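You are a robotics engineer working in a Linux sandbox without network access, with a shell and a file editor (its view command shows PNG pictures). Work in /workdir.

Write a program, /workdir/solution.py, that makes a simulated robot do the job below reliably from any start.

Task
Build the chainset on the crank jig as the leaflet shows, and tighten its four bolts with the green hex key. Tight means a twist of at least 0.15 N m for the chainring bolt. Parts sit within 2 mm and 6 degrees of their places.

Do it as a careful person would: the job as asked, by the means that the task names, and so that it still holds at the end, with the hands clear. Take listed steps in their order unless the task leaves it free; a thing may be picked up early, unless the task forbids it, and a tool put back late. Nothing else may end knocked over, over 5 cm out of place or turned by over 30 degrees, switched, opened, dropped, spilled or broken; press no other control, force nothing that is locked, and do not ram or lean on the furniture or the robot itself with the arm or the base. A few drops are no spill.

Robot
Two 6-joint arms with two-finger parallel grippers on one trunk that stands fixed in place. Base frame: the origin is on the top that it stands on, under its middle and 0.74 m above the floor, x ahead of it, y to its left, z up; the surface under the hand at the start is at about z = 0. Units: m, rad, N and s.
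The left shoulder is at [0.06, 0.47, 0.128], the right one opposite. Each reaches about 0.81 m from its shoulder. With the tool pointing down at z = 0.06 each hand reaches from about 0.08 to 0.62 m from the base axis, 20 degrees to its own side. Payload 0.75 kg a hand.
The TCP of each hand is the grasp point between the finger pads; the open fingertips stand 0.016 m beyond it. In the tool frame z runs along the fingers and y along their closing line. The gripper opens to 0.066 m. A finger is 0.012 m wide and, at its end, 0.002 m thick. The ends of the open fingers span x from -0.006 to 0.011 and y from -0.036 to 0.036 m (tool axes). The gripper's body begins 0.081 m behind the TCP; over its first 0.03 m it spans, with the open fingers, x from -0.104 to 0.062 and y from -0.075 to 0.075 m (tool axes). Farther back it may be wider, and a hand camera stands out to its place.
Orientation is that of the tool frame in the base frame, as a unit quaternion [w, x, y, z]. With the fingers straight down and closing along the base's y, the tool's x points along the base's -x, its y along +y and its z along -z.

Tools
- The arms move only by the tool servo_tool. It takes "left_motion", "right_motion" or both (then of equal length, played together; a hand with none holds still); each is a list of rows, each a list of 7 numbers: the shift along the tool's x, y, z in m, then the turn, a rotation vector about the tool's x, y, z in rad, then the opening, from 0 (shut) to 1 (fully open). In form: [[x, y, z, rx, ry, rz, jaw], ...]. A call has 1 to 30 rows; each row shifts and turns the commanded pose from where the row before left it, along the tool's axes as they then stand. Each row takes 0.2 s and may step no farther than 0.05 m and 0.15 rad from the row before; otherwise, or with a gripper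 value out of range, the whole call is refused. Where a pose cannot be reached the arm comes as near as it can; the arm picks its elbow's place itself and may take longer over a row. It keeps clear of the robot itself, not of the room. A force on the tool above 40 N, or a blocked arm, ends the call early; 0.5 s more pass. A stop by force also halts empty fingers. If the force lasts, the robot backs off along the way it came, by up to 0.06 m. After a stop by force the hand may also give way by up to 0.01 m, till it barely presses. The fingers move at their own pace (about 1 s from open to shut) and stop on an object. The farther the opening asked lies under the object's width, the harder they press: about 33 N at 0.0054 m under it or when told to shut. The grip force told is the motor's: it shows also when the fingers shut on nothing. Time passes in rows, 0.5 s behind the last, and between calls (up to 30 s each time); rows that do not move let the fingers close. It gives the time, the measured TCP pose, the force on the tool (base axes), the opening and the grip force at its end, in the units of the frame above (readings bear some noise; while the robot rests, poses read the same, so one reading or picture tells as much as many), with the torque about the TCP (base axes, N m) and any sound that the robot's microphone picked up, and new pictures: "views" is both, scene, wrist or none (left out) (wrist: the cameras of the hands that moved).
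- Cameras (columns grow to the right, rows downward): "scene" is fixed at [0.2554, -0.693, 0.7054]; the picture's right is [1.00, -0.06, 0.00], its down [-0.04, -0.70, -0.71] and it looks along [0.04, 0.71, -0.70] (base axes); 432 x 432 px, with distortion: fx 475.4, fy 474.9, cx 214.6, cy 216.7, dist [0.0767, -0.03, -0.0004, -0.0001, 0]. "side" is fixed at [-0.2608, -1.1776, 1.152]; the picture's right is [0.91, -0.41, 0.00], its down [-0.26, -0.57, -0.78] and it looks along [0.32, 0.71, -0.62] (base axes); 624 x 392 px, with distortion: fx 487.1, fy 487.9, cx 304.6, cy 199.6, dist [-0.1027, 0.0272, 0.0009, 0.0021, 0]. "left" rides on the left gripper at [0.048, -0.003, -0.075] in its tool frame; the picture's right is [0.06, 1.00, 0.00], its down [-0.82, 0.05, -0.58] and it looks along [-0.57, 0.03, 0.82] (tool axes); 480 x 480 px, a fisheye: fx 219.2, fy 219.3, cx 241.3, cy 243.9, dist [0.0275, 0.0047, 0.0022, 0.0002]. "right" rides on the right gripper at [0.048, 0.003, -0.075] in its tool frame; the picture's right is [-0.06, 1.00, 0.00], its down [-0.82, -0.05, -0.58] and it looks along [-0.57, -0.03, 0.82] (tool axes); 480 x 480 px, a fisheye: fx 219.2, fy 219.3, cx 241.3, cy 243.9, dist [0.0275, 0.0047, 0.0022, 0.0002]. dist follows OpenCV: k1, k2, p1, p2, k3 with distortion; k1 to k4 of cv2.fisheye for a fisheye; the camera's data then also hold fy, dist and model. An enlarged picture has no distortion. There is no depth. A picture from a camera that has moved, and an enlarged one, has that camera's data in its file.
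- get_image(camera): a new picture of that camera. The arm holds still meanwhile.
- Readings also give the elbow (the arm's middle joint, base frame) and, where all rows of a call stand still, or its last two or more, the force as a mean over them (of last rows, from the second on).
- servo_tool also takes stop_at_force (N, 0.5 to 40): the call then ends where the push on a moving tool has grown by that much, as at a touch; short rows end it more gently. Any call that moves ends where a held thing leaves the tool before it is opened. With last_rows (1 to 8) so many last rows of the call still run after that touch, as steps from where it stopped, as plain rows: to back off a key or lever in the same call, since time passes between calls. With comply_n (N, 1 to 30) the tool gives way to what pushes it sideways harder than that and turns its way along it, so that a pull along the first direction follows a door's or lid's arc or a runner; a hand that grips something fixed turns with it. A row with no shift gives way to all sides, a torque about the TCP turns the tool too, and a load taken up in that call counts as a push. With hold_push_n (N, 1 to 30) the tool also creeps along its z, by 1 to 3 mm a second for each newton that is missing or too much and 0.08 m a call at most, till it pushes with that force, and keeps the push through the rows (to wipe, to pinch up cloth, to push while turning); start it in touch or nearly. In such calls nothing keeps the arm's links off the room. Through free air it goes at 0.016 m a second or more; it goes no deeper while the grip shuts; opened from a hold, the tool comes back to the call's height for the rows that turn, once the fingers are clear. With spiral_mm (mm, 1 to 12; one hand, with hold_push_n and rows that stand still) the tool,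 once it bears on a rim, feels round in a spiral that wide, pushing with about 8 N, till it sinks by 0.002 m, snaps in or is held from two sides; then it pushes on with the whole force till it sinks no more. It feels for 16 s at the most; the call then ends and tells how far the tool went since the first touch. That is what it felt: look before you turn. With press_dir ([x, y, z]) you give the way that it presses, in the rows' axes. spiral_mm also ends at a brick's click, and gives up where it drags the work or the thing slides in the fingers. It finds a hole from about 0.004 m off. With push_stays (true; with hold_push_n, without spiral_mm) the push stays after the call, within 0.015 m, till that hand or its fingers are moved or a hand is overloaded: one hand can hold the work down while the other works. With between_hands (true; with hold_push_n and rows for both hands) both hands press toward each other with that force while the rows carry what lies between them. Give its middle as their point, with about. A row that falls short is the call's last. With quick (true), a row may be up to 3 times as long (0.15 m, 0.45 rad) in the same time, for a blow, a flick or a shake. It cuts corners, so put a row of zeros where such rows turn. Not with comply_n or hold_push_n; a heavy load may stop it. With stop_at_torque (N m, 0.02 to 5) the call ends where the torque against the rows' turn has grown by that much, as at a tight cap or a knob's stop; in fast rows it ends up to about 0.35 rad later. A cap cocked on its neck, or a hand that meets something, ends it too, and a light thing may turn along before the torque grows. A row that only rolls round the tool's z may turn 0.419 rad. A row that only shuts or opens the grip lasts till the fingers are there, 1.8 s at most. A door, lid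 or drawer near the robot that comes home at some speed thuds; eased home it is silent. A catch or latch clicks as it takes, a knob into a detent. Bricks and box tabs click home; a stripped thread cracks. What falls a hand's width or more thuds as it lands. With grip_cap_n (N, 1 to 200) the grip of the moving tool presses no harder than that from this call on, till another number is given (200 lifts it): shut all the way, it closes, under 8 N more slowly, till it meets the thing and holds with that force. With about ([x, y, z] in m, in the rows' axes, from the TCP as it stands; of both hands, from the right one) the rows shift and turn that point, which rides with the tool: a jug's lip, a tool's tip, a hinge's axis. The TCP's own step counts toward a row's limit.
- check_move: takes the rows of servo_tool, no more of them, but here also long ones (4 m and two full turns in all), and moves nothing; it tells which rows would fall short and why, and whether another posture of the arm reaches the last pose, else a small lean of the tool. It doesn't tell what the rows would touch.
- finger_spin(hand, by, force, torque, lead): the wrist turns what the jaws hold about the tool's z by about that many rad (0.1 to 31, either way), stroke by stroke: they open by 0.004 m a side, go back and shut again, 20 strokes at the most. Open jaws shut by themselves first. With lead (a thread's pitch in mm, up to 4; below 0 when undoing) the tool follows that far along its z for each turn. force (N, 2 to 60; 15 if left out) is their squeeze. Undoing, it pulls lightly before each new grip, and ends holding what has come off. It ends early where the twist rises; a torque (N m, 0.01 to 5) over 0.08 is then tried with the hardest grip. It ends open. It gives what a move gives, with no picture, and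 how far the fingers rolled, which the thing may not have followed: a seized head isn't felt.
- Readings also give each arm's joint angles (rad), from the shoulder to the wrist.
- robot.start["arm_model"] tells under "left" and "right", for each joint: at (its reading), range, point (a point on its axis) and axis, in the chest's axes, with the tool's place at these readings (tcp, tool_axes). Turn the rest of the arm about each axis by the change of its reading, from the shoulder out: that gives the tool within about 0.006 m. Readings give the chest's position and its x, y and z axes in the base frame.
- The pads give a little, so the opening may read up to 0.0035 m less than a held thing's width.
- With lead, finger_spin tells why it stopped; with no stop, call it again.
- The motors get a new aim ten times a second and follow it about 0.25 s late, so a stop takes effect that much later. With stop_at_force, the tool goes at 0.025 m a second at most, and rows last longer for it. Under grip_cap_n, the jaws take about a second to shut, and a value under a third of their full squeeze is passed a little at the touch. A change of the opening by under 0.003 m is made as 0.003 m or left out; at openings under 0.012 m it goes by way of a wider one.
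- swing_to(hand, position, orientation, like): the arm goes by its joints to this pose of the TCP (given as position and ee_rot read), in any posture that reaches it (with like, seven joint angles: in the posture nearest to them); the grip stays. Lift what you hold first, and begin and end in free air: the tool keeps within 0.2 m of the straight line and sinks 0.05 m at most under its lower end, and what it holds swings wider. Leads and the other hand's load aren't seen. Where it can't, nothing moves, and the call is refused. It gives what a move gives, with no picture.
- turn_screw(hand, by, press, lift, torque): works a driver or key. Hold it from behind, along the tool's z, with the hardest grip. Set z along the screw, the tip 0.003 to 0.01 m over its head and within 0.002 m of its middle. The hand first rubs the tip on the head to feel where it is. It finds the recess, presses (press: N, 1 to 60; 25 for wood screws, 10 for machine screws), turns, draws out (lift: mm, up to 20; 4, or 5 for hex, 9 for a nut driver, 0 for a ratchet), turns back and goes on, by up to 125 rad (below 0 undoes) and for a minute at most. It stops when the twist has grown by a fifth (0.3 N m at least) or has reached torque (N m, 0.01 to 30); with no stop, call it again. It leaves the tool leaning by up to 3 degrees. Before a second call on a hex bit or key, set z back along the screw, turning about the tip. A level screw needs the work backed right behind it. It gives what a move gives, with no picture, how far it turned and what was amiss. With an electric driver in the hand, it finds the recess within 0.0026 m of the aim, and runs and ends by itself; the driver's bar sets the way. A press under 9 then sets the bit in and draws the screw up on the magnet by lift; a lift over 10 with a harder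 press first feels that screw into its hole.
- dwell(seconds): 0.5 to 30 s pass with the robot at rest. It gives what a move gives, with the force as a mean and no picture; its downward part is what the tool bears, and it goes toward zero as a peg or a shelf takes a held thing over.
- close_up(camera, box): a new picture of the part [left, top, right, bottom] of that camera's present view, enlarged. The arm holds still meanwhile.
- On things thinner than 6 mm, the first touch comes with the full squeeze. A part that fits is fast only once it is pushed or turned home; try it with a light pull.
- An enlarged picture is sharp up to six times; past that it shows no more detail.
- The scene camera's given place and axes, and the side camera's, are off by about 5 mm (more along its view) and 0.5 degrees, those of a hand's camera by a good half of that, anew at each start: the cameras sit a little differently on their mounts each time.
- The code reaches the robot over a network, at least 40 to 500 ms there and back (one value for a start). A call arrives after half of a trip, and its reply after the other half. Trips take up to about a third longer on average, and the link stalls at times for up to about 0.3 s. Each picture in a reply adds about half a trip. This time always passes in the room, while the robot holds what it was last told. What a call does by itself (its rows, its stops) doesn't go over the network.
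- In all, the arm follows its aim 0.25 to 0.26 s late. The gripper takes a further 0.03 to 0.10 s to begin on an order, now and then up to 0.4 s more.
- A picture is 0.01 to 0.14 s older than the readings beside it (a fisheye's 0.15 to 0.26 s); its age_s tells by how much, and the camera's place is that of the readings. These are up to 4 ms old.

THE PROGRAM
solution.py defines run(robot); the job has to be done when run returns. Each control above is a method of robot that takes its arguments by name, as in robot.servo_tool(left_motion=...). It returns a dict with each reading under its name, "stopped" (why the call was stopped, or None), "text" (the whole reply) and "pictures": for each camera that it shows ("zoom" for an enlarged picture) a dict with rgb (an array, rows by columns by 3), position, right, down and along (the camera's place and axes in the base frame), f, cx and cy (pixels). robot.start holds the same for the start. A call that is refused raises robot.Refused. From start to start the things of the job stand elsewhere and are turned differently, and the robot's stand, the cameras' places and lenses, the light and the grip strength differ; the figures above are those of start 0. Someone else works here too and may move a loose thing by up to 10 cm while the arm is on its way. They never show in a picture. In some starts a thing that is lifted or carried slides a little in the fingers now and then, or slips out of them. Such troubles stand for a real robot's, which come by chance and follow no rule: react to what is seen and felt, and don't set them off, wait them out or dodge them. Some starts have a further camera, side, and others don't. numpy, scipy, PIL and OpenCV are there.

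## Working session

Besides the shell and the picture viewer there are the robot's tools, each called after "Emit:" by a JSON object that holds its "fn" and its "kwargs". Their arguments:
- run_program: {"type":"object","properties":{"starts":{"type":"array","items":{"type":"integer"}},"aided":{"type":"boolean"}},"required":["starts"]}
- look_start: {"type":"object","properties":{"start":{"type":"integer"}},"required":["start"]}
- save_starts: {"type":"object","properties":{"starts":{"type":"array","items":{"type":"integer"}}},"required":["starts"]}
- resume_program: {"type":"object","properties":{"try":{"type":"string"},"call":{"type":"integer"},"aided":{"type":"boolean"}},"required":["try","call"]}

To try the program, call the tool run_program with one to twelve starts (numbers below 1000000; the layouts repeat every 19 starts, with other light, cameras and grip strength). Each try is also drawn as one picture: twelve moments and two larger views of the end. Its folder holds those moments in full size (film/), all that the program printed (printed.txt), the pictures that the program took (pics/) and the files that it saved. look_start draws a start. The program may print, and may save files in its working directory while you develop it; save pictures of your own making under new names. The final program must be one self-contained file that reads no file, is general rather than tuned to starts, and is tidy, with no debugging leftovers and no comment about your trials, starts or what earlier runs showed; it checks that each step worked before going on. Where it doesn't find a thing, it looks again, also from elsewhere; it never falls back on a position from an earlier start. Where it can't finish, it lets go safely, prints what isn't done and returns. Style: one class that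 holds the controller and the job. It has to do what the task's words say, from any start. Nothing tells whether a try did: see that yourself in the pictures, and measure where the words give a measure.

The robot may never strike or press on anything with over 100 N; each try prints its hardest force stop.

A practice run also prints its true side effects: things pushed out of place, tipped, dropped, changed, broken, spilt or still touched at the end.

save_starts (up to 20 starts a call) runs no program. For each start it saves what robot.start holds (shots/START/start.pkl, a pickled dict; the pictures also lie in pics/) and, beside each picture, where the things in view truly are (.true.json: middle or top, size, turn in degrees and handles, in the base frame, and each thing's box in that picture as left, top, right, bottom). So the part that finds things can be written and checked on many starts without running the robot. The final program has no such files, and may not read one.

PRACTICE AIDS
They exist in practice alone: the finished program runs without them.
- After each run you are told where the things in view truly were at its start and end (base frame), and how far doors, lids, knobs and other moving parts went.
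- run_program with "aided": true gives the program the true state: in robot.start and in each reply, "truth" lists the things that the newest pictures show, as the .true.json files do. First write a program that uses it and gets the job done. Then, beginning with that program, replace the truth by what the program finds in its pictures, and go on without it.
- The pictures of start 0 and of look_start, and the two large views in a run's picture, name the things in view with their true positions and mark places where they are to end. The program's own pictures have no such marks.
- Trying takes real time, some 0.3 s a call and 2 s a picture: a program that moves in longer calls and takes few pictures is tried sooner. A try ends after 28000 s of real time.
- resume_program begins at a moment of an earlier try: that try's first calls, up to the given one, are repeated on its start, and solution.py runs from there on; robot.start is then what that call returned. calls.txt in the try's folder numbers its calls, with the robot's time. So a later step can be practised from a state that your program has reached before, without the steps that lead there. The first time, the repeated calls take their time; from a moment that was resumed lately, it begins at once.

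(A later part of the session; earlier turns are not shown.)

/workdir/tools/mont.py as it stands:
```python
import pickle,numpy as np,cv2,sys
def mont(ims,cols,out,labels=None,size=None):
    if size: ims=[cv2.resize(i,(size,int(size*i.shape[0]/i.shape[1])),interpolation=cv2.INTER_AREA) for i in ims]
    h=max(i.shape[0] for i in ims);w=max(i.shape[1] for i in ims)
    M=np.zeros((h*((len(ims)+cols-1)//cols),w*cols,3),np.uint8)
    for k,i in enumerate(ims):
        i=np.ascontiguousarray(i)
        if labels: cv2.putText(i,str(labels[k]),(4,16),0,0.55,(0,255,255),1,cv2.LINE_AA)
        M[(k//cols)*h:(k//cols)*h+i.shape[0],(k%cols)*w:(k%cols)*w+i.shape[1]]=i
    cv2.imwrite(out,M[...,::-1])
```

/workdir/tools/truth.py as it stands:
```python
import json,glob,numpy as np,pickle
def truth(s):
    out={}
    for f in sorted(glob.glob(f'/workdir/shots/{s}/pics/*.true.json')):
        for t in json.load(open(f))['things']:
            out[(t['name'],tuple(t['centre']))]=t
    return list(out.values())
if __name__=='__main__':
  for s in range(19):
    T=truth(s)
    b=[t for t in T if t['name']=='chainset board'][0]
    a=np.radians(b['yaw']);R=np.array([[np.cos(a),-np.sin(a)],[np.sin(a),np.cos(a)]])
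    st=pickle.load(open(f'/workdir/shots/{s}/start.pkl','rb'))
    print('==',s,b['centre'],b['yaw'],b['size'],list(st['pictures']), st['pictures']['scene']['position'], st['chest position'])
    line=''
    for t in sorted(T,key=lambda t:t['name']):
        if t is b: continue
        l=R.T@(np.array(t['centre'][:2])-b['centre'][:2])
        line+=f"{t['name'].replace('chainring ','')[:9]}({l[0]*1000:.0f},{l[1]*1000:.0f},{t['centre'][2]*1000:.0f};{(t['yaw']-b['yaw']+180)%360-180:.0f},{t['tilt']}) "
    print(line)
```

```bash
cd /workdir && cat src/i_bolts.py src/j_job.py src/z_run.py; echo ------; cat tools/log.py; echo ------; cat exp.py; ls tools; cat tools/ed.py
```

```text
    # ------------------------------------------------------------ bolts and key

    def built(self, without):
        """The terrain as it will be with the rings on the crank."""
        places = {**self.places, **{name: seats_of(kind_of(name), post)[0][0] for name, post in ORDER}}
        return terrain([piece(name, pose) for name, pose in places.items() if name != without] + self.fixtures())

    def clear_away(self, name):
        """Takes a bolt one step away from where the rings would shut it in; true once it lies clear."""
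        holder, ground = next((arm for arm in self.arms.values() if arm.held == name), None), self.built(name)
        if holder:
            self.lay_down(holder, self.stopovers(name, seats_of('bolt', BOLTS[name]), ground))
        elif name not in self.places:
            self.search([name], self.lost[name], 50)
        else:
            now, then = ([pick.cost for pick in self.picks(name, g)] + [np.inf] for g in (self.ground([name]), ground))
            if then[0] <= max(now[0], 1.5):
                return True
            self.take(self.plan(name, self.stopovers(name, seats_of('bolt', BOLTS[name]), ground)))
        return False

    def check_height(self, arm, name):
        """Looks at a bolt in its post; gives how far it has yet to go down."""
        seat = self.places[name]
        self.check_place(arm, name, (0.1, 0.1, 2, 0.01, 0.01, 0.01))
        self.places[name] = at(z=(self.places[name] - seat)[2, 3]) @ seat
        return (self.places[name] - JIG_HUB)[2, 3] - BOLT_HOME

    def start_bolt(self, name):
        """Sets a bolt in its post and runs it nearly down with the fingers; true once that is done."""
        if not self.advance(name, seats_of('bolt', BOLTS[name])):
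            return False
        arm = self.arms['left']
        self.park(self.other(arm))
        arm.jaw = 24

        def over_head(rise):
            return self.upright(arm, apply(self.places[name], (0, 0, BOLT_SHANK + 2 + TIP_Z + rise)), -2.75)

        self.travel(arm, over_head(22))
        self.check_height(arm, name)
        self.slide(arm, over_head(2), 6)
        for _ in range(14):
            turn = min((self.check_height(arm, name) - 0.6) * 2 * np.pi / PITCH, 5.5)
            if turn < 1.2:
                break
            self.settle(arm, over_head(0), (0, 0, TIP_Z), (0.9, 1.3, 0.025, 0.15), tries=3)
            self.set_jaw(arm, 10)
            self.sink(arm, over_head(-1.2), 0.3, 1)
            self.twist(arm, turn)
            self.set_jaw(arm, 22)
            self.twist(arm, -turn)
        self.slide(arm, over_head(22), 6)
        return turn < 1.2

    def hand_over(self, giver):
        """Passes the key, upright, between the right hand at its handle's end and the left hand above it."""
        taker, (left, right) = self.other(giver), self.arms.values()
        options, home = [], bearing((self.foot(right) - self.foot(left))[:3, 3])
        for number, (tool, width, cost) in enumerate(pinches('key', np.eye(4), taker is left)):
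            tools = {taker.side: tool, giver.side: inv(giver.grip)}
            if tools['left'][:3, 0] @ tools['right'][:3, 3] > 5:
                for x, y, turn in itertools.product(range(-180, 61, 40), (0, 50), (0, 0.3, -0.3, 0.6, -0.6)):
                    key = at(x, y, 100, home + turn - bearing(-tools['right'][:3, 2]))
                    strain = self.strain(left, key @ tools['left'], 45) + sum(
                        self.strain(right, key @ tools['right'] @ at(z=-back), 0) for back in (0, 90))
                    options.append(Record(cost=cost + strain + abs(turn) / 2, arm=taker, name='key', number=number,
                                          key=key, tool=tool, width=width, gap=8, from_top=taker is left))
        pick = min(options, key=lambda option: option.cost)
        self.park(taker)
        self.travel(giver, pick.key @ inv(giver.grip))
        self.check_load(giver, pick.key)
        self.places['key'] = self.tool(giver) @ giver.grip
        pick.tool, taker.jaw = self.places['key'] @ pick.tool, 40
        aside = {'left': at(-80, 0, 45), 'right': frame(90 * way_out(self.tool(right) if giver is right else pick.tool))}
        self.travel(taker, aside[taker.side] @ pick.tool)
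        self.slide(taker, frame(40 * way_out(pick.tool)) @ pick.tool, 15)
        self.pinch(pick)
        giver.held, parting = None, self.tool(giver)
        self.set_jaw(giver, 36)
        self.slide(giver, frame(40 * way_out(parting)) @ parting, 8)
        self.slide(giver, aside[giver.side] @ parting, 15)
        self.park(giver)
        self.measure_grip(taker, self.photo(taker, outline('key', self.tool(taker) @ taker.grip), 20))

    def fetch_key(self):
        """Brings the key one step nearer to the left hand, which alone reaches all four bolts from above."""
        right = self.arms['right']
        if right.held:
            self.hand_over(right)
        elif 'key' in self.places:
            self.take(self.plan('key', seats_of('key')))
        else:
            self.advance('key', seats_of('key'))

    def tighten(self, name):
        """Sets the key in a bolt and gives it one stroke; true once the bolt is tight and down."""
        left, right = self.arms.values()
        if not left.held:
            return self.fetch_key()
        head = apply(self.places[name], (0, 0, BOLT_SHANK + BOLT_HEAD))

        def over_head(rise, roll=-2.3):
            return self.upright(left, head + rise * EZ, roll, carried=left.grip[:3, 3])

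        self.travel(left, over_head(25, 0.6))
        self.stand_by(right, head)
        left.doubt = np.diag([1.5, 1, 2.5, 0.03, 0.05, 0.01]) ** 2
        for rise, roll in ((25, 0.6), (22, -0.9), (18, -2.3), (5, -2.3)):
            self.slide(left, over_head(rise, roll), 30 if rise > 10 else 6)
            self.check_load(left, frame(head))
        if norm(left.grip[:2, 3]) > 7:
            return self.hand_over(left)
        if not self.thread(left, over_head(0) @ left.grip, 2, 0.6):
            return False
        self.sink(left, over_head(-7), 0.5, 1)
        while left.torque < TIGHT and left.joints[5] < 2.7:
            self.twist(left, 0.3 if left.torque < 0.15 else 0.1, left.grip[:3, 3])
        tight = left.torque >= TIGHT
        self.twist(left, -0.02 - 0.25 * left.torque, left.grip[:3, 3])
        self.slide(left, at(z=22) @ self.tool(left), 4, free=False)
        return self.check_height(right, name) < 1.5 and tight

    def put_key_back(self):
        left = self.arms['left']
        return self.hand_over(left) if left.held else self.advance('key', seats_of('key'))

    # ------------------------------------------------------------ the job

    def swing_aside(self):
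        for side, arm in self.arms.items():
            turn = np.roll(Rotation.from_matrix(PARKED[side][:3, :3]).as_quat(), 1)
            self.note(self.robot.swing_to(hand=side, position=(PARKED[side][:3, 3] / 1000).tolist(), orientation=turn.tolist()))
            arm.command = PARKED[side]

    def get_ready(self):
        """Finds the board, and learns how each arm's readings err."""
        pictures = self.robot.start['pictures']
        if not self.find_board(pictures):
            self.swing_aside()
            pictures = {name: self.robot.get_image(camera=name)['pictures'][name] for name in pictures}
            if not self.find_board(pictures):
                raise RuntimeError('the board is not to be seen')
        for side, arm in self.arms.items():
            self.take_bearings(arm, view_of(pictures[side]))
        self.swing_aside()
        for side, spots in (('left', ((-200, 0), (-60, 40), (-60, -70))), ('right', ((120, 0), (200, 40), (250, -60)))):
            arm = self.arms[side]
            self.park(self.other(arm))
            arm.jaw, studied = 40, 0
            for spot, roll, lean in zip(spots, (1.4, 0, -1.4), (0.1, 0.4, 0.2)):
                outward = np.r_[unit(spot - self.foot(arm)[:2, 3]), 0]
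                poses = [self.upright(arm, np.r_[spot, 150] - back * outward, roll, lean) for back in (0, 40, -40, 80, 120, 160, 200)]
                self.travel(arm, max(poses, key=lambda pose: min(self.ease(arm, pose), 0.1)))
                self.take_bearings(arm, self.photo(arm, self.camera(arm)[:3, 3] * (1, 1, 0), 150))
                studied += studied < 2 and self.study_fingers(arm)

    def find_bolts(self):
        self.search([name for name in BOLTS if name not in self.places], RACK, 220)
        return True

    def check_work(self):
        """Looks from above whether the chainset still sits down on its jig."""
        self.seated.discard('crank')
        return self.check_seat(self.hover(apply(JIG_HUB, MIDDLES['crank']), 230), 'crank', JIG_HUB)

    def steps(self):
        """The job in its order: what a step does, its method, and the method's arguments."""
        return [('finding the bolts', self.find_bolts),
                *[(f'laying {name} clear of the jig', self.clear_away, name) for name in BOLTS],
                *[(f'fitting {name}', self.advance, name, seats_of(kind_of(name), post)) for name, post in ORDER],
                *[(f'starting {name}', self.start_bolt, name) for name in BOLTS],
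                *[(f'tightening {name}', self.tighten, name) for name in BOLTS],
                ('putting the key back', self.put_key_back),
                ('checking the chainset', self.check_work)]

    def stand_clear(self):
        """Sets down whatever is still held, and takes both hands away."""
        for arm in sorted(self.arms.values(), key=lambda arm: bool(arm.held)):
            if arm.held:
                self.lay_down(arm, [])
            self.park(arm)
        return True

    def build(self):
        to_do = self.steps()
        try:
            self.get_ready()
            try:
                while to_do:
                    self.persist(*to_do[0][1:])
                    to_do.pop(0)
            finally:
                self.persist(self.stand_clear)
            print('The chainset is built and its four bolts are tight.')
        except (RuntimeError, self.robot.Refused) as trouble:
            print(f'Gave up, as {trouble}. Not done:', ', '.join(step[0] for step in to_do) or 'parking the hands')


def run(robot):
    ChainsetBuilder(robot).build()
------
# ---- development logging (not part of the final program)
import pickle, time, traceback, sys
np.set_printoptions(precision=2, suppress=True, linewidth=200)
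LOG = []
CALLS = [0]
LINES = []
OWNER = []
def state_of(c, skip):
    state = {k: v for k, v in vars(c).items() if k not in skip}; keep = [(a.lens.rgb, a.lens.slopes) for a in c.arms.values()]
    for a in c.arms.values(): a.lens.rgb = a.lens.slopes = None
    out = pickle.dumps((CALLS[0], state))
    for a, k in zip(c.arms.values(), keep): a.lens.rgb, a.lens.slopes = k
    return out
_note = ChainsetBuilder.note
def note(self, r): OWNER[:] = [self]; return _note(self, r)
ChainsetBuilder.note = note
def say(*a):
    LINES.append(f'[{CALLS[0]}] ' + ' '.join(('%.2f' % x if isinstance(x, float) else str(x)) for x in a))
def callers(n=4):
    f = sys._getframe(2); out = []
    while f and len(out) < n:
        if f.f_code.co_name not in ('<listcomp>', '<genexpr>', 'call', 'wrapped'): out.append(f.f_code.co_name)
        f = f.f_back
    return '<'.join(out)
class Spy:
    def __init__(s, robot): s.robot = robot; s.start = robot.start; s.Refused = robot.Refused; s.last = robot.start
    def __getattr__(s, name):
        def call(**kw):
            r = getattr(s.robot, name)(**kw); CALLS[0] += 1
            e = dict(kind=name, n=CALLS[0], by=callers(6), kw={k: v for k, v in kw.items() if 'motion' not in k}, r={k: v for k, v in r.items() if k != 'pictures'})
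            for k, p in (r.get('pictures') or {}).items():
                if OWNER: e['state'] = state_of(OWNER[0], ('robot', 'sightings'))
                p['n'] = CALLS[0]
                e['pic'] = {**p, 'rgb': cv2.imencode('.jpg', np.asarray(p['rgb'])[..., ::-1], [1, 96, cv2.IMWRITE_JPEG_SAMPLING_FACTOR, cv2.IMWRITE_JPEG_SAMPLING_FACTOR_444])[1]}
            if 'left_position' in r: s.last = r
            if r.get('stopped'): say('HALT', name, r['stopped'], e['by'])
            LOG.append(e); return r
        return call
_view_of, _match = view_of, match
def view_of(p):
    v = _view_of(p); v.n = p.get('n', 0); return v
def match(view, pieces, screens, pivot, prior, *a, **k):
    m = _match(view, pieces, screens, pivot, prior, *a, **k)
    slim = lambda ps: [(p.name, p.pose, getattr(p.shape, 'opening', None)) for p in ps]
    LOG.append(dict(kind='match', n=view.n, by=callers(), pieces=slim(pieces), screens=slim(screens), pivot=pivot, prior=prior, m=vars(m)))
    say('  match', view.n, callers(2), pieces[0].name if len(pieces) == 1 else len(pieces), 'score', float(m.score), 'n', m.count, 'strain', float(m.strain), m.step * np.repeat([1, 1 / DEG], 3))
    return m
def traced(name, before=None):
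    f = getattr(ChainsetBuilder, name)
    def wrapped(self, *a, **k):
        n0 = CALLS[0]; out = f(self, *a, **k)
        before(self, out, CALLS[0] - n0, *a, **k); return out
    setattr(ChainsetBuilder, name, wrapped)
D6 = np.repeat([1, 1 / DEG], 3)
traced('settle', lambda s, out, n, arm, goal, point, *a, **k: say('  settle', arm.side, out, n, apply(s.tool(arm), point) - apply(goal, point)))
traced('sink', lambda s, out, n, arm, goal, *a, **k: say('  sink', arm.side, n, (s.tool(arm) - goal)[:3, 3]))
traced('set_jaw', lambda s, out, n, arm, o: say('  jaw', arm.side, o, '->', arm.opening, 'F', s.robot.last[arm.side + '_grip_force']))
traced('plan', lambda s, p, n, name, *a, **k: say('PLAN', name, p and (p.arm.side, 'cost %.2f' % p.cost, 'w', p.width, 'gap', p.gap, 'drop', p.drop, 'lean %.0f' % (np.arcsin((s.places[name] @ inv(p.grip))[2, 0]) / DEG), 'origin', p.grip[:3, 3], 'seat yaw %.0f' % (yaw_of(p.seat) / DEG))))
_steer = ChainsetBuilder.steer
def steer(self, arm, path, rest=1, free=True, **k):
    q0, d0 = arm.joints, arm.droop
    _steer(self, arm, path, rest, free, **k)
    LOG.append(dict(kind='steer', side=arm.side, by=callers(1), q0=q0, goal=path[-1], q=arm.joints, aim=backward(arm.side, arm.command), droop=d0, free=free, held=arm.held, len=len(path)))
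ChainsetBuilder.steer = steer
def checkpoint(c, tag):
    open(f'ck_{tag}.pkl', 'wb').write(state_of(c, ('robot',))); say('CHECKPOINT', tag, CALLS[0], 'clock', c.robot.last['clock'])
def restore(robot, pattern):
    import glob
    off = lambda state: max(np.abs(a.joints - read_joints(robot.start, h)).max() for h, a in state['arms'].items())
    f, (n, state) = min([(f, pickle.load(open(f, 'rb'))) for f in glob.glob(pattern)], key=lambda t: off(t[1][1]))
    c = ChainsetBuilder.__new__(ChainsetBuilder); vars(c).update(state); c.robot = robot; CALLS[0] = n; say('RESTORED', f, 1e3 * off(state))
    c.note(robot.start); return c
def dump():
    pickle.dump(LOG, open('log.pkl', 'wb')); open('trace.txt', 'w').write('\n'.join(LINES) + '\n')
def true_bolts(robot):
    sys.path.insert(0, '/workdir/tools'); from truth import truth
    s = min(range(19), key=lambda s: norm(np.array(pickle.load(open(f'/workdir/shots/{s}/start.pkl', 'rb'))['left_position']) - robot.start['left_position']))
    T = truth(s); b = [t for t in T if t['name'] == 'chainset board'][0]; B = inv(at(b['centre'][0] * 1e3, b['centre'][1] * 1e3, 0, b['yaw'] * DEG))
    return np.array([apply(B, np.array(t['centre']) * 1e3) for t in T if 'bolt' in t['name']])
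def run(robot):
    t0 = time.time()
    try: body(Spy(robot))
    except Exception: traceback.print_exc(limit=-3)
    dump(); print('real %.0f' % (time.time() - t0))
------
def in_sight(c,arm,view,points):
    cam=c.camera(arm); seen=apply(inv(cam),points)
    shown=in_picture(view,seen)&(points[...,2]<90)&(points[...,1]<LEAFLET_FOOT)
    shown[shown]=~hidden_by(c.screens(arm)+shifted(c.bench(),inv(cam)),seen[shown],1.5)
    return seen,shown
def surface(heights,xs,ys):
    flat=np.dstack(np.meshgrid(xs,ys)); return np.dstack([flat,height_at(heights,flat)])
def body(robot):
    c=ChainsetBuilder(robot); c.tb=true_bolts(robot); say(c.tb)
    c.get_ready()
    heights=c.ground()[0]; cells=surface(heights,np.arange(-450,520,8),np.arange(-330,170,8))
    unseen=np.exp(-.5*norm((cells[...,:2]-(150,-70))/(330,230))**2)*(cells[...,2]<20)
    for k in range(7):
        row,col=np.unravel_index(cv2.GaussianBlur(unseen,(0,0),9,borderType=cv2.BORDER_CONSTANT).argmax(),unseen.shape); spot=cells[row,col]
        arm=min(c.arms.values(),key=lambda a:norm(c.foot(a)[:2,3]-spot[:2])); arm.jaw=66
        c.hover(arm,spot,280,(0,1,-1)[k%3]); c.what=('wide',spot); v=c.photo(arm,spot,220); c.take_bearings(arm,v)
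        unseen*=np.where(in_sight(c,arm,v,cells)[1],.05,1-.5*(norm(cells-spot)<90))
        ticks=np.arange(-260,260,1.5); grid=surface(heights,spot[0]+ticks,spot[1]+ticks); seen,shown=in_sight(c,arm,v,grid)
        cam=c.camera(arm)[:3,3]; out=[]
        vis=in_sight(c,arm,v,c.tb)[1]
        for sc,r,cc in specks(v,seen,grid[...,2],shown)[:4]:
            p=grid[r,cc]; p=p+(cam-p)*6.5/(cam-p)[2]; d=norm(c.tb-p).min(); out.append('%.2f%s'%(sc,'*%d'%norm(c.tb-p).argmin() if d<13 else ''))
            c.what=('zoom',p); c.photo(arm,p,22)
        say('VIEW',arm.side,spot,cam,'vis',np.flatnonzero(vis),out,'unseen',unseen.sum())
__pycache__
ba.py
ba1.py
base.py
c_vision_old.py
dev.py
ed.py
exp_key.py
exp_screw.py
exp_stack.py
log.py
models0.py
models1.py
mont.py
ov.py
ov1.py
rep.py
show.py
sim.py
src_ctx5
t1.py
t10.py
t11.py
t12.py
t13.py
t14.py
t15.py
t16.py
t17.py
t18.py
t19.py
t2.py
t20.py
t21.py
t3.py
t4.py
t5.py
t6.py
t7.py
t8.py
t9.py
truth.py
views0.py
def sub(f,a,b,n=1):
    s=open(f).read(); assert s.count(a)>=1,(f,a); open(f,'w').write(s.replace(a,b) if n==0 else s.replace(a,b,n))
def cut(f,a,b,new):
    s=open(f).read(); i=s.index(a); j=s.index(b,i) if b else len(s); open(f,'w').write(s[:i]+new+s[j:])
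A,B,C,D,E,F,G,H,I,J=[f'/workdir/src/{n}.py' for n in 'a_geom b_parts c_vision d_arm e_core f_look g_move h_handle i_bolts j_job'.split()]
```

```bash
cd /workdir; echo -----; cat tools/sim.py; echo ----; cat tools/rep.py
```

```text
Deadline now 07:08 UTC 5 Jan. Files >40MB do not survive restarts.
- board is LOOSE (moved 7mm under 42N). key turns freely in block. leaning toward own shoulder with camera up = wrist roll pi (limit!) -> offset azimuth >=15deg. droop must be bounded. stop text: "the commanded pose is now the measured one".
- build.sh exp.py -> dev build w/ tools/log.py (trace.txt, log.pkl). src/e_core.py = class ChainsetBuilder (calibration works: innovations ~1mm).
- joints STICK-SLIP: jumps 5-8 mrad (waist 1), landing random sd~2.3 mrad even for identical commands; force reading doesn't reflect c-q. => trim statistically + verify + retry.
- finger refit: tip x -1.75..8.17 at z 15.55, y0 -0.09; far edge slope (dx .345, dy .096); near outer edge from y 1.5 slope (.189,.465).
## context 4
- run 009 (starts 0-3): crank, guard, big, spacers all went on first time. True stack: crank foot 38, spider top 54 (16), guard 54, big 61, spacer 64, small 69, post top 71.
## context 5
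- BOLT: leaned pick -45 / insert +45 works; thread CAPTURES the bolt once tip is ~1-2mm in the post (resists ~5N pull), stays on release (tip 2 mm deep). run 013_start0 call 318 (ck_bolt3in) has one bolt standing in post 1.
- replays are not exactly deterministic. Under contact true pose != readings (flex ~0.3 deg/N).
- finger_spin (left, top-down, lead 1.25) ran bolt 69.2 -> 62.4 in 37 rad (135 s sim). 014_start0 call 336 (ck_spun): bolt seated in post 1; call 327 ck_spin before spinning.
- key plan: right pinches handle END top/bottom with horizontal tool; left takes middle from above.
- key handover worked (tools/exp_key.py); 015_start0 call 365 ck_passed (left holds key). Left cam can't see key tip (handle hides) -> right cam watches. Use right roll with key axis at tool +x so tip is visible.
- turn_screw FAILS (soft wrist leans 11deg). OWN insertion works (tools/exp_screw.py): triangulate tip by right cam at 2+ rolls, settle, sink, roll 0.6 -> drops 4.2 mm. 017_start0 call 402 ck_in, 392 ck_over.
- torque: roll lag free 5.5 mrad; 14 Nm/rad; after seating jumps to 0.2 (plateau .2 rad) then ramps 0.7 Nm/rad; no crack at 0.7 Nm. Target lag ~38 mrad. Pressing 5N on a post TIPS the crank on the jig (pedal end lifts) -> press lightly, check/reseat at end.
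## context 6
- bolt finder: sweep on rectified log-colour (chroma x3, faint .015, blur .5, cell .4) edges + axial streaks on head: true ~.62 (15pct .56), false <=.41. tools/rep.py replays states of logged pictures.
-----
# offline controller for planning checks
import sys,pickle,time,glob
sys.path.insert(0,'/workdir/tools')
from truth import truth
exec(compile(''.join(open(f).read() for f in sorted(glob.glob('/workdir/src/[a-y]_*.py'))),'src','exec'))
np.set_printoptions(precision=2,suppress=True,linewidth=200)
def offline(s):
    c=ChainsetBuilder(Record(start=pickle.load(open(f'/workdir/shots/{s}/start.pkl','rb'))))
    b=[t for t in truth(s) if t['name']=='chainset board'][0]; c.base=inv(at(b['centre'][0]*1e3,b['centre'][1]*1e3,0,b['yaw']*DEG))
    c.tb=np.array([apply(c.base,np.array(t['centre'])*1e3) for t in truth(s) if 'bolt' in t['name']])
    return c
def stacked(c):
    c.places['crank']=JIG_HUB
    for n in RIMS: c.places[n]=JIG_HUB@at(z=STACK[n])
    for k in range(4): c.places[f'spacer{k}']=JIG_HUB@at(*POSTS[k],STACK['spacer'])
----
# replays controller states stored beside the pictures of a run
exec(open('/workdir/tools/sim.py').read())
from mont import mont
def load(run): return pickle.load(open(f'/workdir/runs/{run}/log.pkl','rb'))
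def pic_view(l): return view_of({**l['pic'],'rgb':np.ascontiguousarray(cv2.imdecode(l['pic']['rgb'],1)[...,::-1])})
def state(l):
    c=ChainsetBuilder.__new__(ChainsetBuilder); vars(c).update(pickle.loads(l['state'])[1]); c.sightings=[]; return c,c.arms[l['kw']['camera']]
def bolts_of(s):
    T=truth(s%19); b=[t for t in T if t['name']=='chainset board'][0]; B=inv(at(b['centre'][0]*1e3,b['centre'][1]*1e3,0,b['yaw']*DEG))
    return [(apply(B,np.array(t['centre'])*1e3),t['yaw']-b['yaw'],t['tilt']) for t in T if 'bolt' in t['name']]
def overlay(view,pieces,screens=[],scale=2,color=(0,255,0),im=None):
    s=seen_edges(view,pieces,screens)
    if im is None: im=cv2.resize(view.rgb,None,fx=scale,fy=scale,interpolation=cv2.INTER_CUBIC)
    for u in (project(view,s[:,:3])+.5)*scale-.5: cv2.circle(im,tuple(np.rint(u*16).astype(int)),int(10*scale//2+4),color,-1,cv2.LINE_AA,4)
    return im
def sheet(ims,c,name='ov'):
    ims=list(ims)
    while len(ims)%c: ims.append(np.zeros_like(ims[0]))
    cv2.imwrite(f'/workdir/pics/{name}.png',np.vstack([np.hstack(ims[i:i+c]) for i in range(0,len(ims),c)])[...,::-1])
def label(im,t,s=.45):
    im=np.ascontiguousarray(im); cv2.putText(im,t,(3,14),0,s,(0,0,0),3,cv2.LINE_AA); cv2.putText(im,t,(3,14),0,s,(255,255,0),1,cv2.LINE_AA); return im
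```

View /workdir/start0/pics/000_side.png

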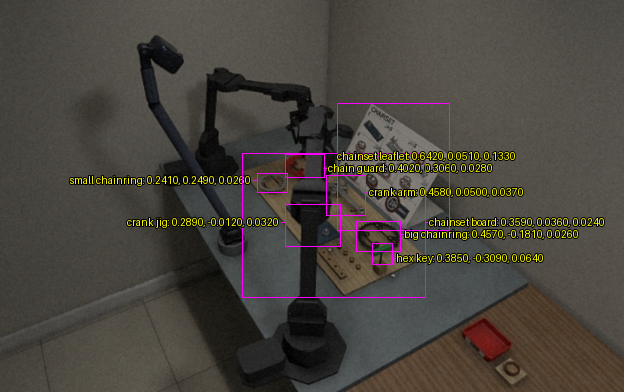

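```bash
cd /workdir && tail -20 src/e_core.py; cat tools/truth.py tools/mont.py tools/ov.py; du -sh runs shots pics; ls runs | tail -30; df -h /workdir | tail -1
```

```text
                camera, slopes = self.foresee(sighting.arm, sighting.joints)
                miss, rows = sighting.scale @ six_of(inv(camera) @ sighting.pose), sighting.scale @ slopes
                doubt = miss @ np.linalg.solve(np.eye(6) + rows @ self.error_cov @ rows.T, miss)
                normal += rows.T @ rows / (1 + doubt / 25)
                pull += rows.T @ miss / (1 + doubt / 25)
            self.error_cov = np.linalg.inv(normal)
            self.errors = self.errors + self.error_cov @ pull

    # ------------------------------------------------------------ looking

    def bench(self, without=()):
        return [piece(name, pose) for name, pose in self.places.items() if name not in without]

    def hand_pieces(self, arm):
        """The hand and what it holds, in the tool's frame."""
        return [finger_shade(arm.opening)] + ([piece(arm.held, arm.grip)] if arm.held else [])

    def camera(self, arm):
        return self.tool(arm) @ self.eye(arm)

import json,glob,numpy as np,pickle
def truth(s):
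    out={}
    for f in sorted(glob.glob(f'/workdir/shots/{s}/pics/*.true.json')):
        for t in json.load(open(f))['things']:
            out[(t['name'],tuple(t['centre']))]=t
    return list(out.values())
if __name__=='__main__':
  for s in range(19):
    T=truth(s)
    b=[t for t in T if t['name']=='chainset board'][0]
    a=np.radians(b['yaw']);R=np.array([[np.cos(a),-np.sin(a)],[np.sin(a),np.cos(a)]])
    st=pickle.load(open(f'/workdir/shots/{s}/start.pkl','rb'))
    print('==',s,b['centre'],b['yaw'],b['size'],list(st['pictures']), st['pictures']['scene']['position'], st['chest position'])
    line=''
    for t in sorted(T,key=lambda t:t['name']):
        if t is b: continue
        l=R.T@(np.array(t['centre'][:2])-b['centre'][:2])
        line+=f"{t['name'].replace('chainring ','')[:9]}({l[0]*1000:.0f},{l[1]*1000:.0f},{t['centre'][2]*1000:.0f};{(t['yaw']-b['yaw']+180)%360-180:.0f},{t['tilt']}) "
    print(line)
import pickle,numpy as np,cv2,sys
def mont(ims,cols,out,labels=None,size=None):
    if size: ims=[cv2.resize(i,(size,int(size*i.shape[0]/i.shape[1])),interpolation=cv2.INTER_AREA) for i in ims]
    h=max(i.shape[0] for i in ims);w=max(i.shape[1] for i in ims)
    M=np.zeros((h*((len(ims)+cols-1)//cols),w*cols,3),np.uint8)
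    for k,i in enumerate(ims):
        i=np.ascontiguousarray(i)
        if labels: cv2.putText(i,str(labels[k]),(4,16),0,0.55,(0,255,255),1,cv2.LINE_AA)
        M[(k//cols)*h:(k//cols)*h+i.shape[0],(k%cols)*w:(k%cols)*w+i.shape[1]]=i
    cv2.imwrite(out,M[...,::-1])
exec(open('/workdir/tools/dev.py').read())
def things(slim,opening=20):
    out=[]
    for n,p,o in slim:
        if n=='hand': out.append(Record(name=n,shape=finger_shade(opening).shape,pose=p))
        elif n=='fingers': out.append(Record(name=n,shape=finger_outline(opening).shape,pose=p))
        else: out.append(piece(n,p))
    return out
def show(L,n,scale=2,raw=False):
    l=[l for l in L if l['kind']=='close_up' and l['n']==n][0]; v=pic_view(l); side=l['kw']['camera']
    op=[x['r'][side+'_opening']*1000 for x in L if 'r' in x and x['n']<=n and side+'_opening' in x['r']][-1]
    im=cv2.resize(v.rgb,None,fx=scale,fy=scale,interpolation=cv2.INTER_CUBIC)
    if not raw:
      for m,c in zip([m for m in L if m['kind']=='match' and m['n']==n],[(0,255,0),(255,255,0),(0,255,255),(255,0,255)]*9):
        im=overlay(v,shifted(things(m['pieces'],op),m['m']['motion']),things(m['screens'],op),scale,c,im)
    cv2.putText(im,str(n),(5,20),0,.7,(255,255,255),2)
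    return im
if __name__=='__main__':
    L=load(sys.argv[1]); ns=sys.argv[2:]; sc=2 if len(ns)<=4 else 1
    ims=[show(L,int(n.rstrip('r')),sc,n.endswith('r')) for n in ns]
    c=2 if len(ns)<=4 else 4
    while len(ims)%c: ims.append(np.zeros_like(ims[0]))
    cv2.imwrite('/workdir/pics/ov.png',np.vstack([np.hstack(ims[i:i+c]) for i in range(0,len(ims),c)])[...,::-1])
605M	runs
73M	shots
40M	pics
007_start4
007_start9
008_start0
008_start4
009_start0
009_start1
009_start2
009_start3
010_start0
010_start1
010_start3
010_start5
011_start0
012_start0
013_start0
014_start0
015_start0
016_start0
017_start0
018_start0
019_start0
020_start0
021_start20
021_start21
021_start23
021_start24
021_start26
021_start29
021_start32
021_start35
/dev/vda        252G  2.4G   79G   3% /
```

```bash
cd /workdir && ls runs/021_start20 runs/021_start20/pics | head -40; du -sh runs/021_start20/*; head -20 runs/021_start20/calls.txt; cat tools/dev.py
```

```text
runs/021_start20:
calls.txt
film
film.png
log.pkl
pics
printed.txt
solution.py
trace.txt

runs/021_start20/pics:
000_left.json
000_left.png
000_right.json
000_right.png
000_scene.json
000_scene.png
000_side.json
000_side.png
006_zoom.json
006_zoom.png
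007_zoom.json
007_zoom.png
010_zoom.json
010_zoom.png
011_zoom.json
011_zoom.png
014_zoom.json
014_zoom.png
019_zoom.json
019_zoom.png
020_zoom.json
020_zoom.png
023_zoom.json
023_zoom.png
024_zoom.json
024_zoom.png
027_zoom.json
027_zoom.png
031_zoom.json
4.0K	runs/021_start20/calls.txt
2.2M	runs/021_start20/film
1.1M	runs/021_start20/film.png
4.5M	runs/021_start20/log.pkl
15M	runs/021_start20/pics
4.0K	runs/021_start20/printed.txt
72K	runs/021_start20/solution.py
4.0K	runs/021_start20/trace.txt
1 18.2 s swing_to
2 19.8 s swing_to
3 23.6 s servo_tool
4 23.8 s close_up
5 24.3 s close_up
6 29.5 s servo_tool
7 29.6 s close_up
8 30.2 s close_up
9 34.6 s servo_tool
10 34.8 s close_up
11 41.1 s servo_tool
12 47.3 s servo_tool
13 47.5 s close_up
14 48.2 s close_up
15 52.7 s servo_tool
16 52.9 s close_up
17 53.4 s close_up
18 57.9 s servo_tool
19 58.0 s close_up
20 63.0 s servo_tool
import sys,pickle,time,os
sys.path.insert(0,'/workdir/tools')
from mont import mont
for f in ('a_geom','b_parts','c_vision','d_arm'):
    if os.path.exists(f'/workdir/src/{f}.py'): exec(compile(open(f'/workdir/src/{f}.py').read(),f,'exec'))
np.set_printoptions(precision=2,suppress=True,linewidth=200)
def overlay(view,pieces,screens=[],scale=2,color=(0,255,0),im=None):
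    s=seen_edges(view,pieces,screens)
    if im is None: im=cv2.resize(view.rgb,None,fx=scale,fy=scale,interpolation=cv2.INTER_CUBIC)
    for u in (project(view,s[:,:3])+.5)*scale-.5: cv2.circle(im,tuple(np.rint(u*16).astype(int)),int(10*scale//2+4),color,-1,cv2.LINE_AA,4)
    return im
def read_pose(r,h):
    e=r[h+'_ee_rot']; T=np.eye(4); T[:3,:3]=Rotation.from_quat([*e[1:],e[0]]).as_matrix(); T[:3,3]=np.array(r[h+'_position'])*1000; return T
def read_joints(r,h):
    q=np.delete(r[h+'_joint angles'],2)*MIRROR[h]; T=read_pose(r,h); F=forward(h,q); J=jacobian(h,q)
    e=np.r_[T[:3,3]-F[:3,3],Rotation.from_matrix(T[:3,:3]@F[:3,:3].T).as_rotvec()]
    w=np.r_[[1/.1]*3,[1/.001]*3]
    return q+np.linalg.lstsq(np.vstack([J*w[:,None],np.eye(6)/.0006]),np.r_[e*w,np.zeros(6)],rcond=None)[0]
def plot(series,size=(480,360),title=''):
    im=np.full((size[1],size[0],3),255,np.uint8); A=np.vstack([np.c_[x,y] for x,y in series]); lo,hi=A.min(0),A.max(0); hi=hi+1e-9
    cols=[(0,0,200),(200,0,0),(0,150,0),(200,120,0),(150,0,150),(0,150,150),(0,0,0)]
    for (x,y),c in zip(series,cols):
        u=(np.c_[x,y]-lo)/(hi-lo)*(np.array(size)-60)+30; u[:,1]=size[1]-u[:,1]; u=u.astype(np.int32)
        cv2.polylines(im,[u],False,c,1,cv2.LINE_AA)
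        for p in u: cv2.circle(im,tuple(p),2,c,-1)
    cv2.putText(im,f'{title} x[{lo[0]:.3g},{hi[0]:.3g}] y[{lo[1]:.3g},{hi[1]:.3g}]',(4,16),0,.5,(0,0,0),1,cv2.LINE_AA)
    return im
def grid(im,scale=2,step=40,gain=1):
    im=cv2.resize(np.clip(255*(im/255.)**(1/gain),0,255).astype(np.uint8),None,fx=scale,fy=scale,interpolation=cv2.INTER_CUBIC)
    for x in range(0,im.shape[1]//scale,step):
        for y in range(0,im.shape[0]//scale,step):
            cv2.drawMarker(im,(int((x+.5)*scale),int((y+.5)*scale)),(0,255,0),cv2.MARKER_CROSS,5,1)
        cv2.putText(im,str(x),(x*scale,12),0,.4,(255,0,0),1,cv2.LINE_AA)
    for y in range(0,im.shape[0]//scale,step): cv2.putText(im,str(y),(0,y*scale+4),0,.4,(255,0,0),1,cv2.LINE_AA)
    return im
def rays(view,px):
    px=np.atleast_2d(np.array(px,float)); f=(px-view.centre)/view.f
    if view.lens=='fisheye':
        b=norm(f); a=b.copy()
        for _ in range(6): a=b/np.polyval([*view.dist[3::-1],1],a**2)
        return np.c_[f/b[:,None]*np.sin(a)[:,None],np.cos(a)]
    return unit(np.c_[f,np.ones(len(f))])
def tri(origins,dirs):
    A=sum(np.eye(3)-np.outer(d,d) for d in dirs); b=sum((np.eye(3)-np.outer(d,d))@o for o,d in zip(origins,dirs)); return np.linalg.solve(A,b)
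MOUNT={'left':nudge(np.array([47.8,-2.8,-75.2,-.49,-.4615,1.4595])),'right':nudge(np.array([47.9,3.5,-75.8,-.469,-.4978,1.5745]))}
def scatter(series,size=(420,320),title=''):
    im=np.full((size[1],size[0],3),255,np.uint8); A=np.vstack([np.c_[x,y] for x,y in series]); lo,hi=A.min(0),A.max(0)+1e-9
    cols=[(0,0,200),(200,0,0),(0,150,0),(200,120,0),(150,0,150),(0,150,150),(0,0,0)]
    def P(a):
        u=(a-lo)/(hi-lo)*(np.array(size)-60)+30; u[:,1]=size[1]-u[:,1]; return u.astype(np.int32)
    o=P(np.zeros((1,2)))[0]; cv2.line(im,(0,int(o[1])),(size[0],int(o[1])),(200,200,200)); cv2.line(im,(int(o[0]),0),(int(o[0]),size[1]),(200,200,200))
    for (x,y),c in zip(series,cols*9):
        for p in P(np.c_[x,y]): cv2.circle(im,tuple(p),2,c,-1)
    cv2.putText(im,f'{title} x[{lo[0]:.3g},{hi[0]:.3g}] y[{lo[1]:.3g},{hi[1]:.3g}]',(4,16),0,.45,(0,0,0),1,cv2.LINE_AA)
    return im
def load(run):
    L=pickle.load(open(f'/workdir/runs/{run}/log.pkl','rb')); return L
def pic_view(l): return view_of({**l['pic'],'rgb':np.ascontiguousarray(cv2.imdecode(l['pic']['rgb'],1)[...,::-1])})
```

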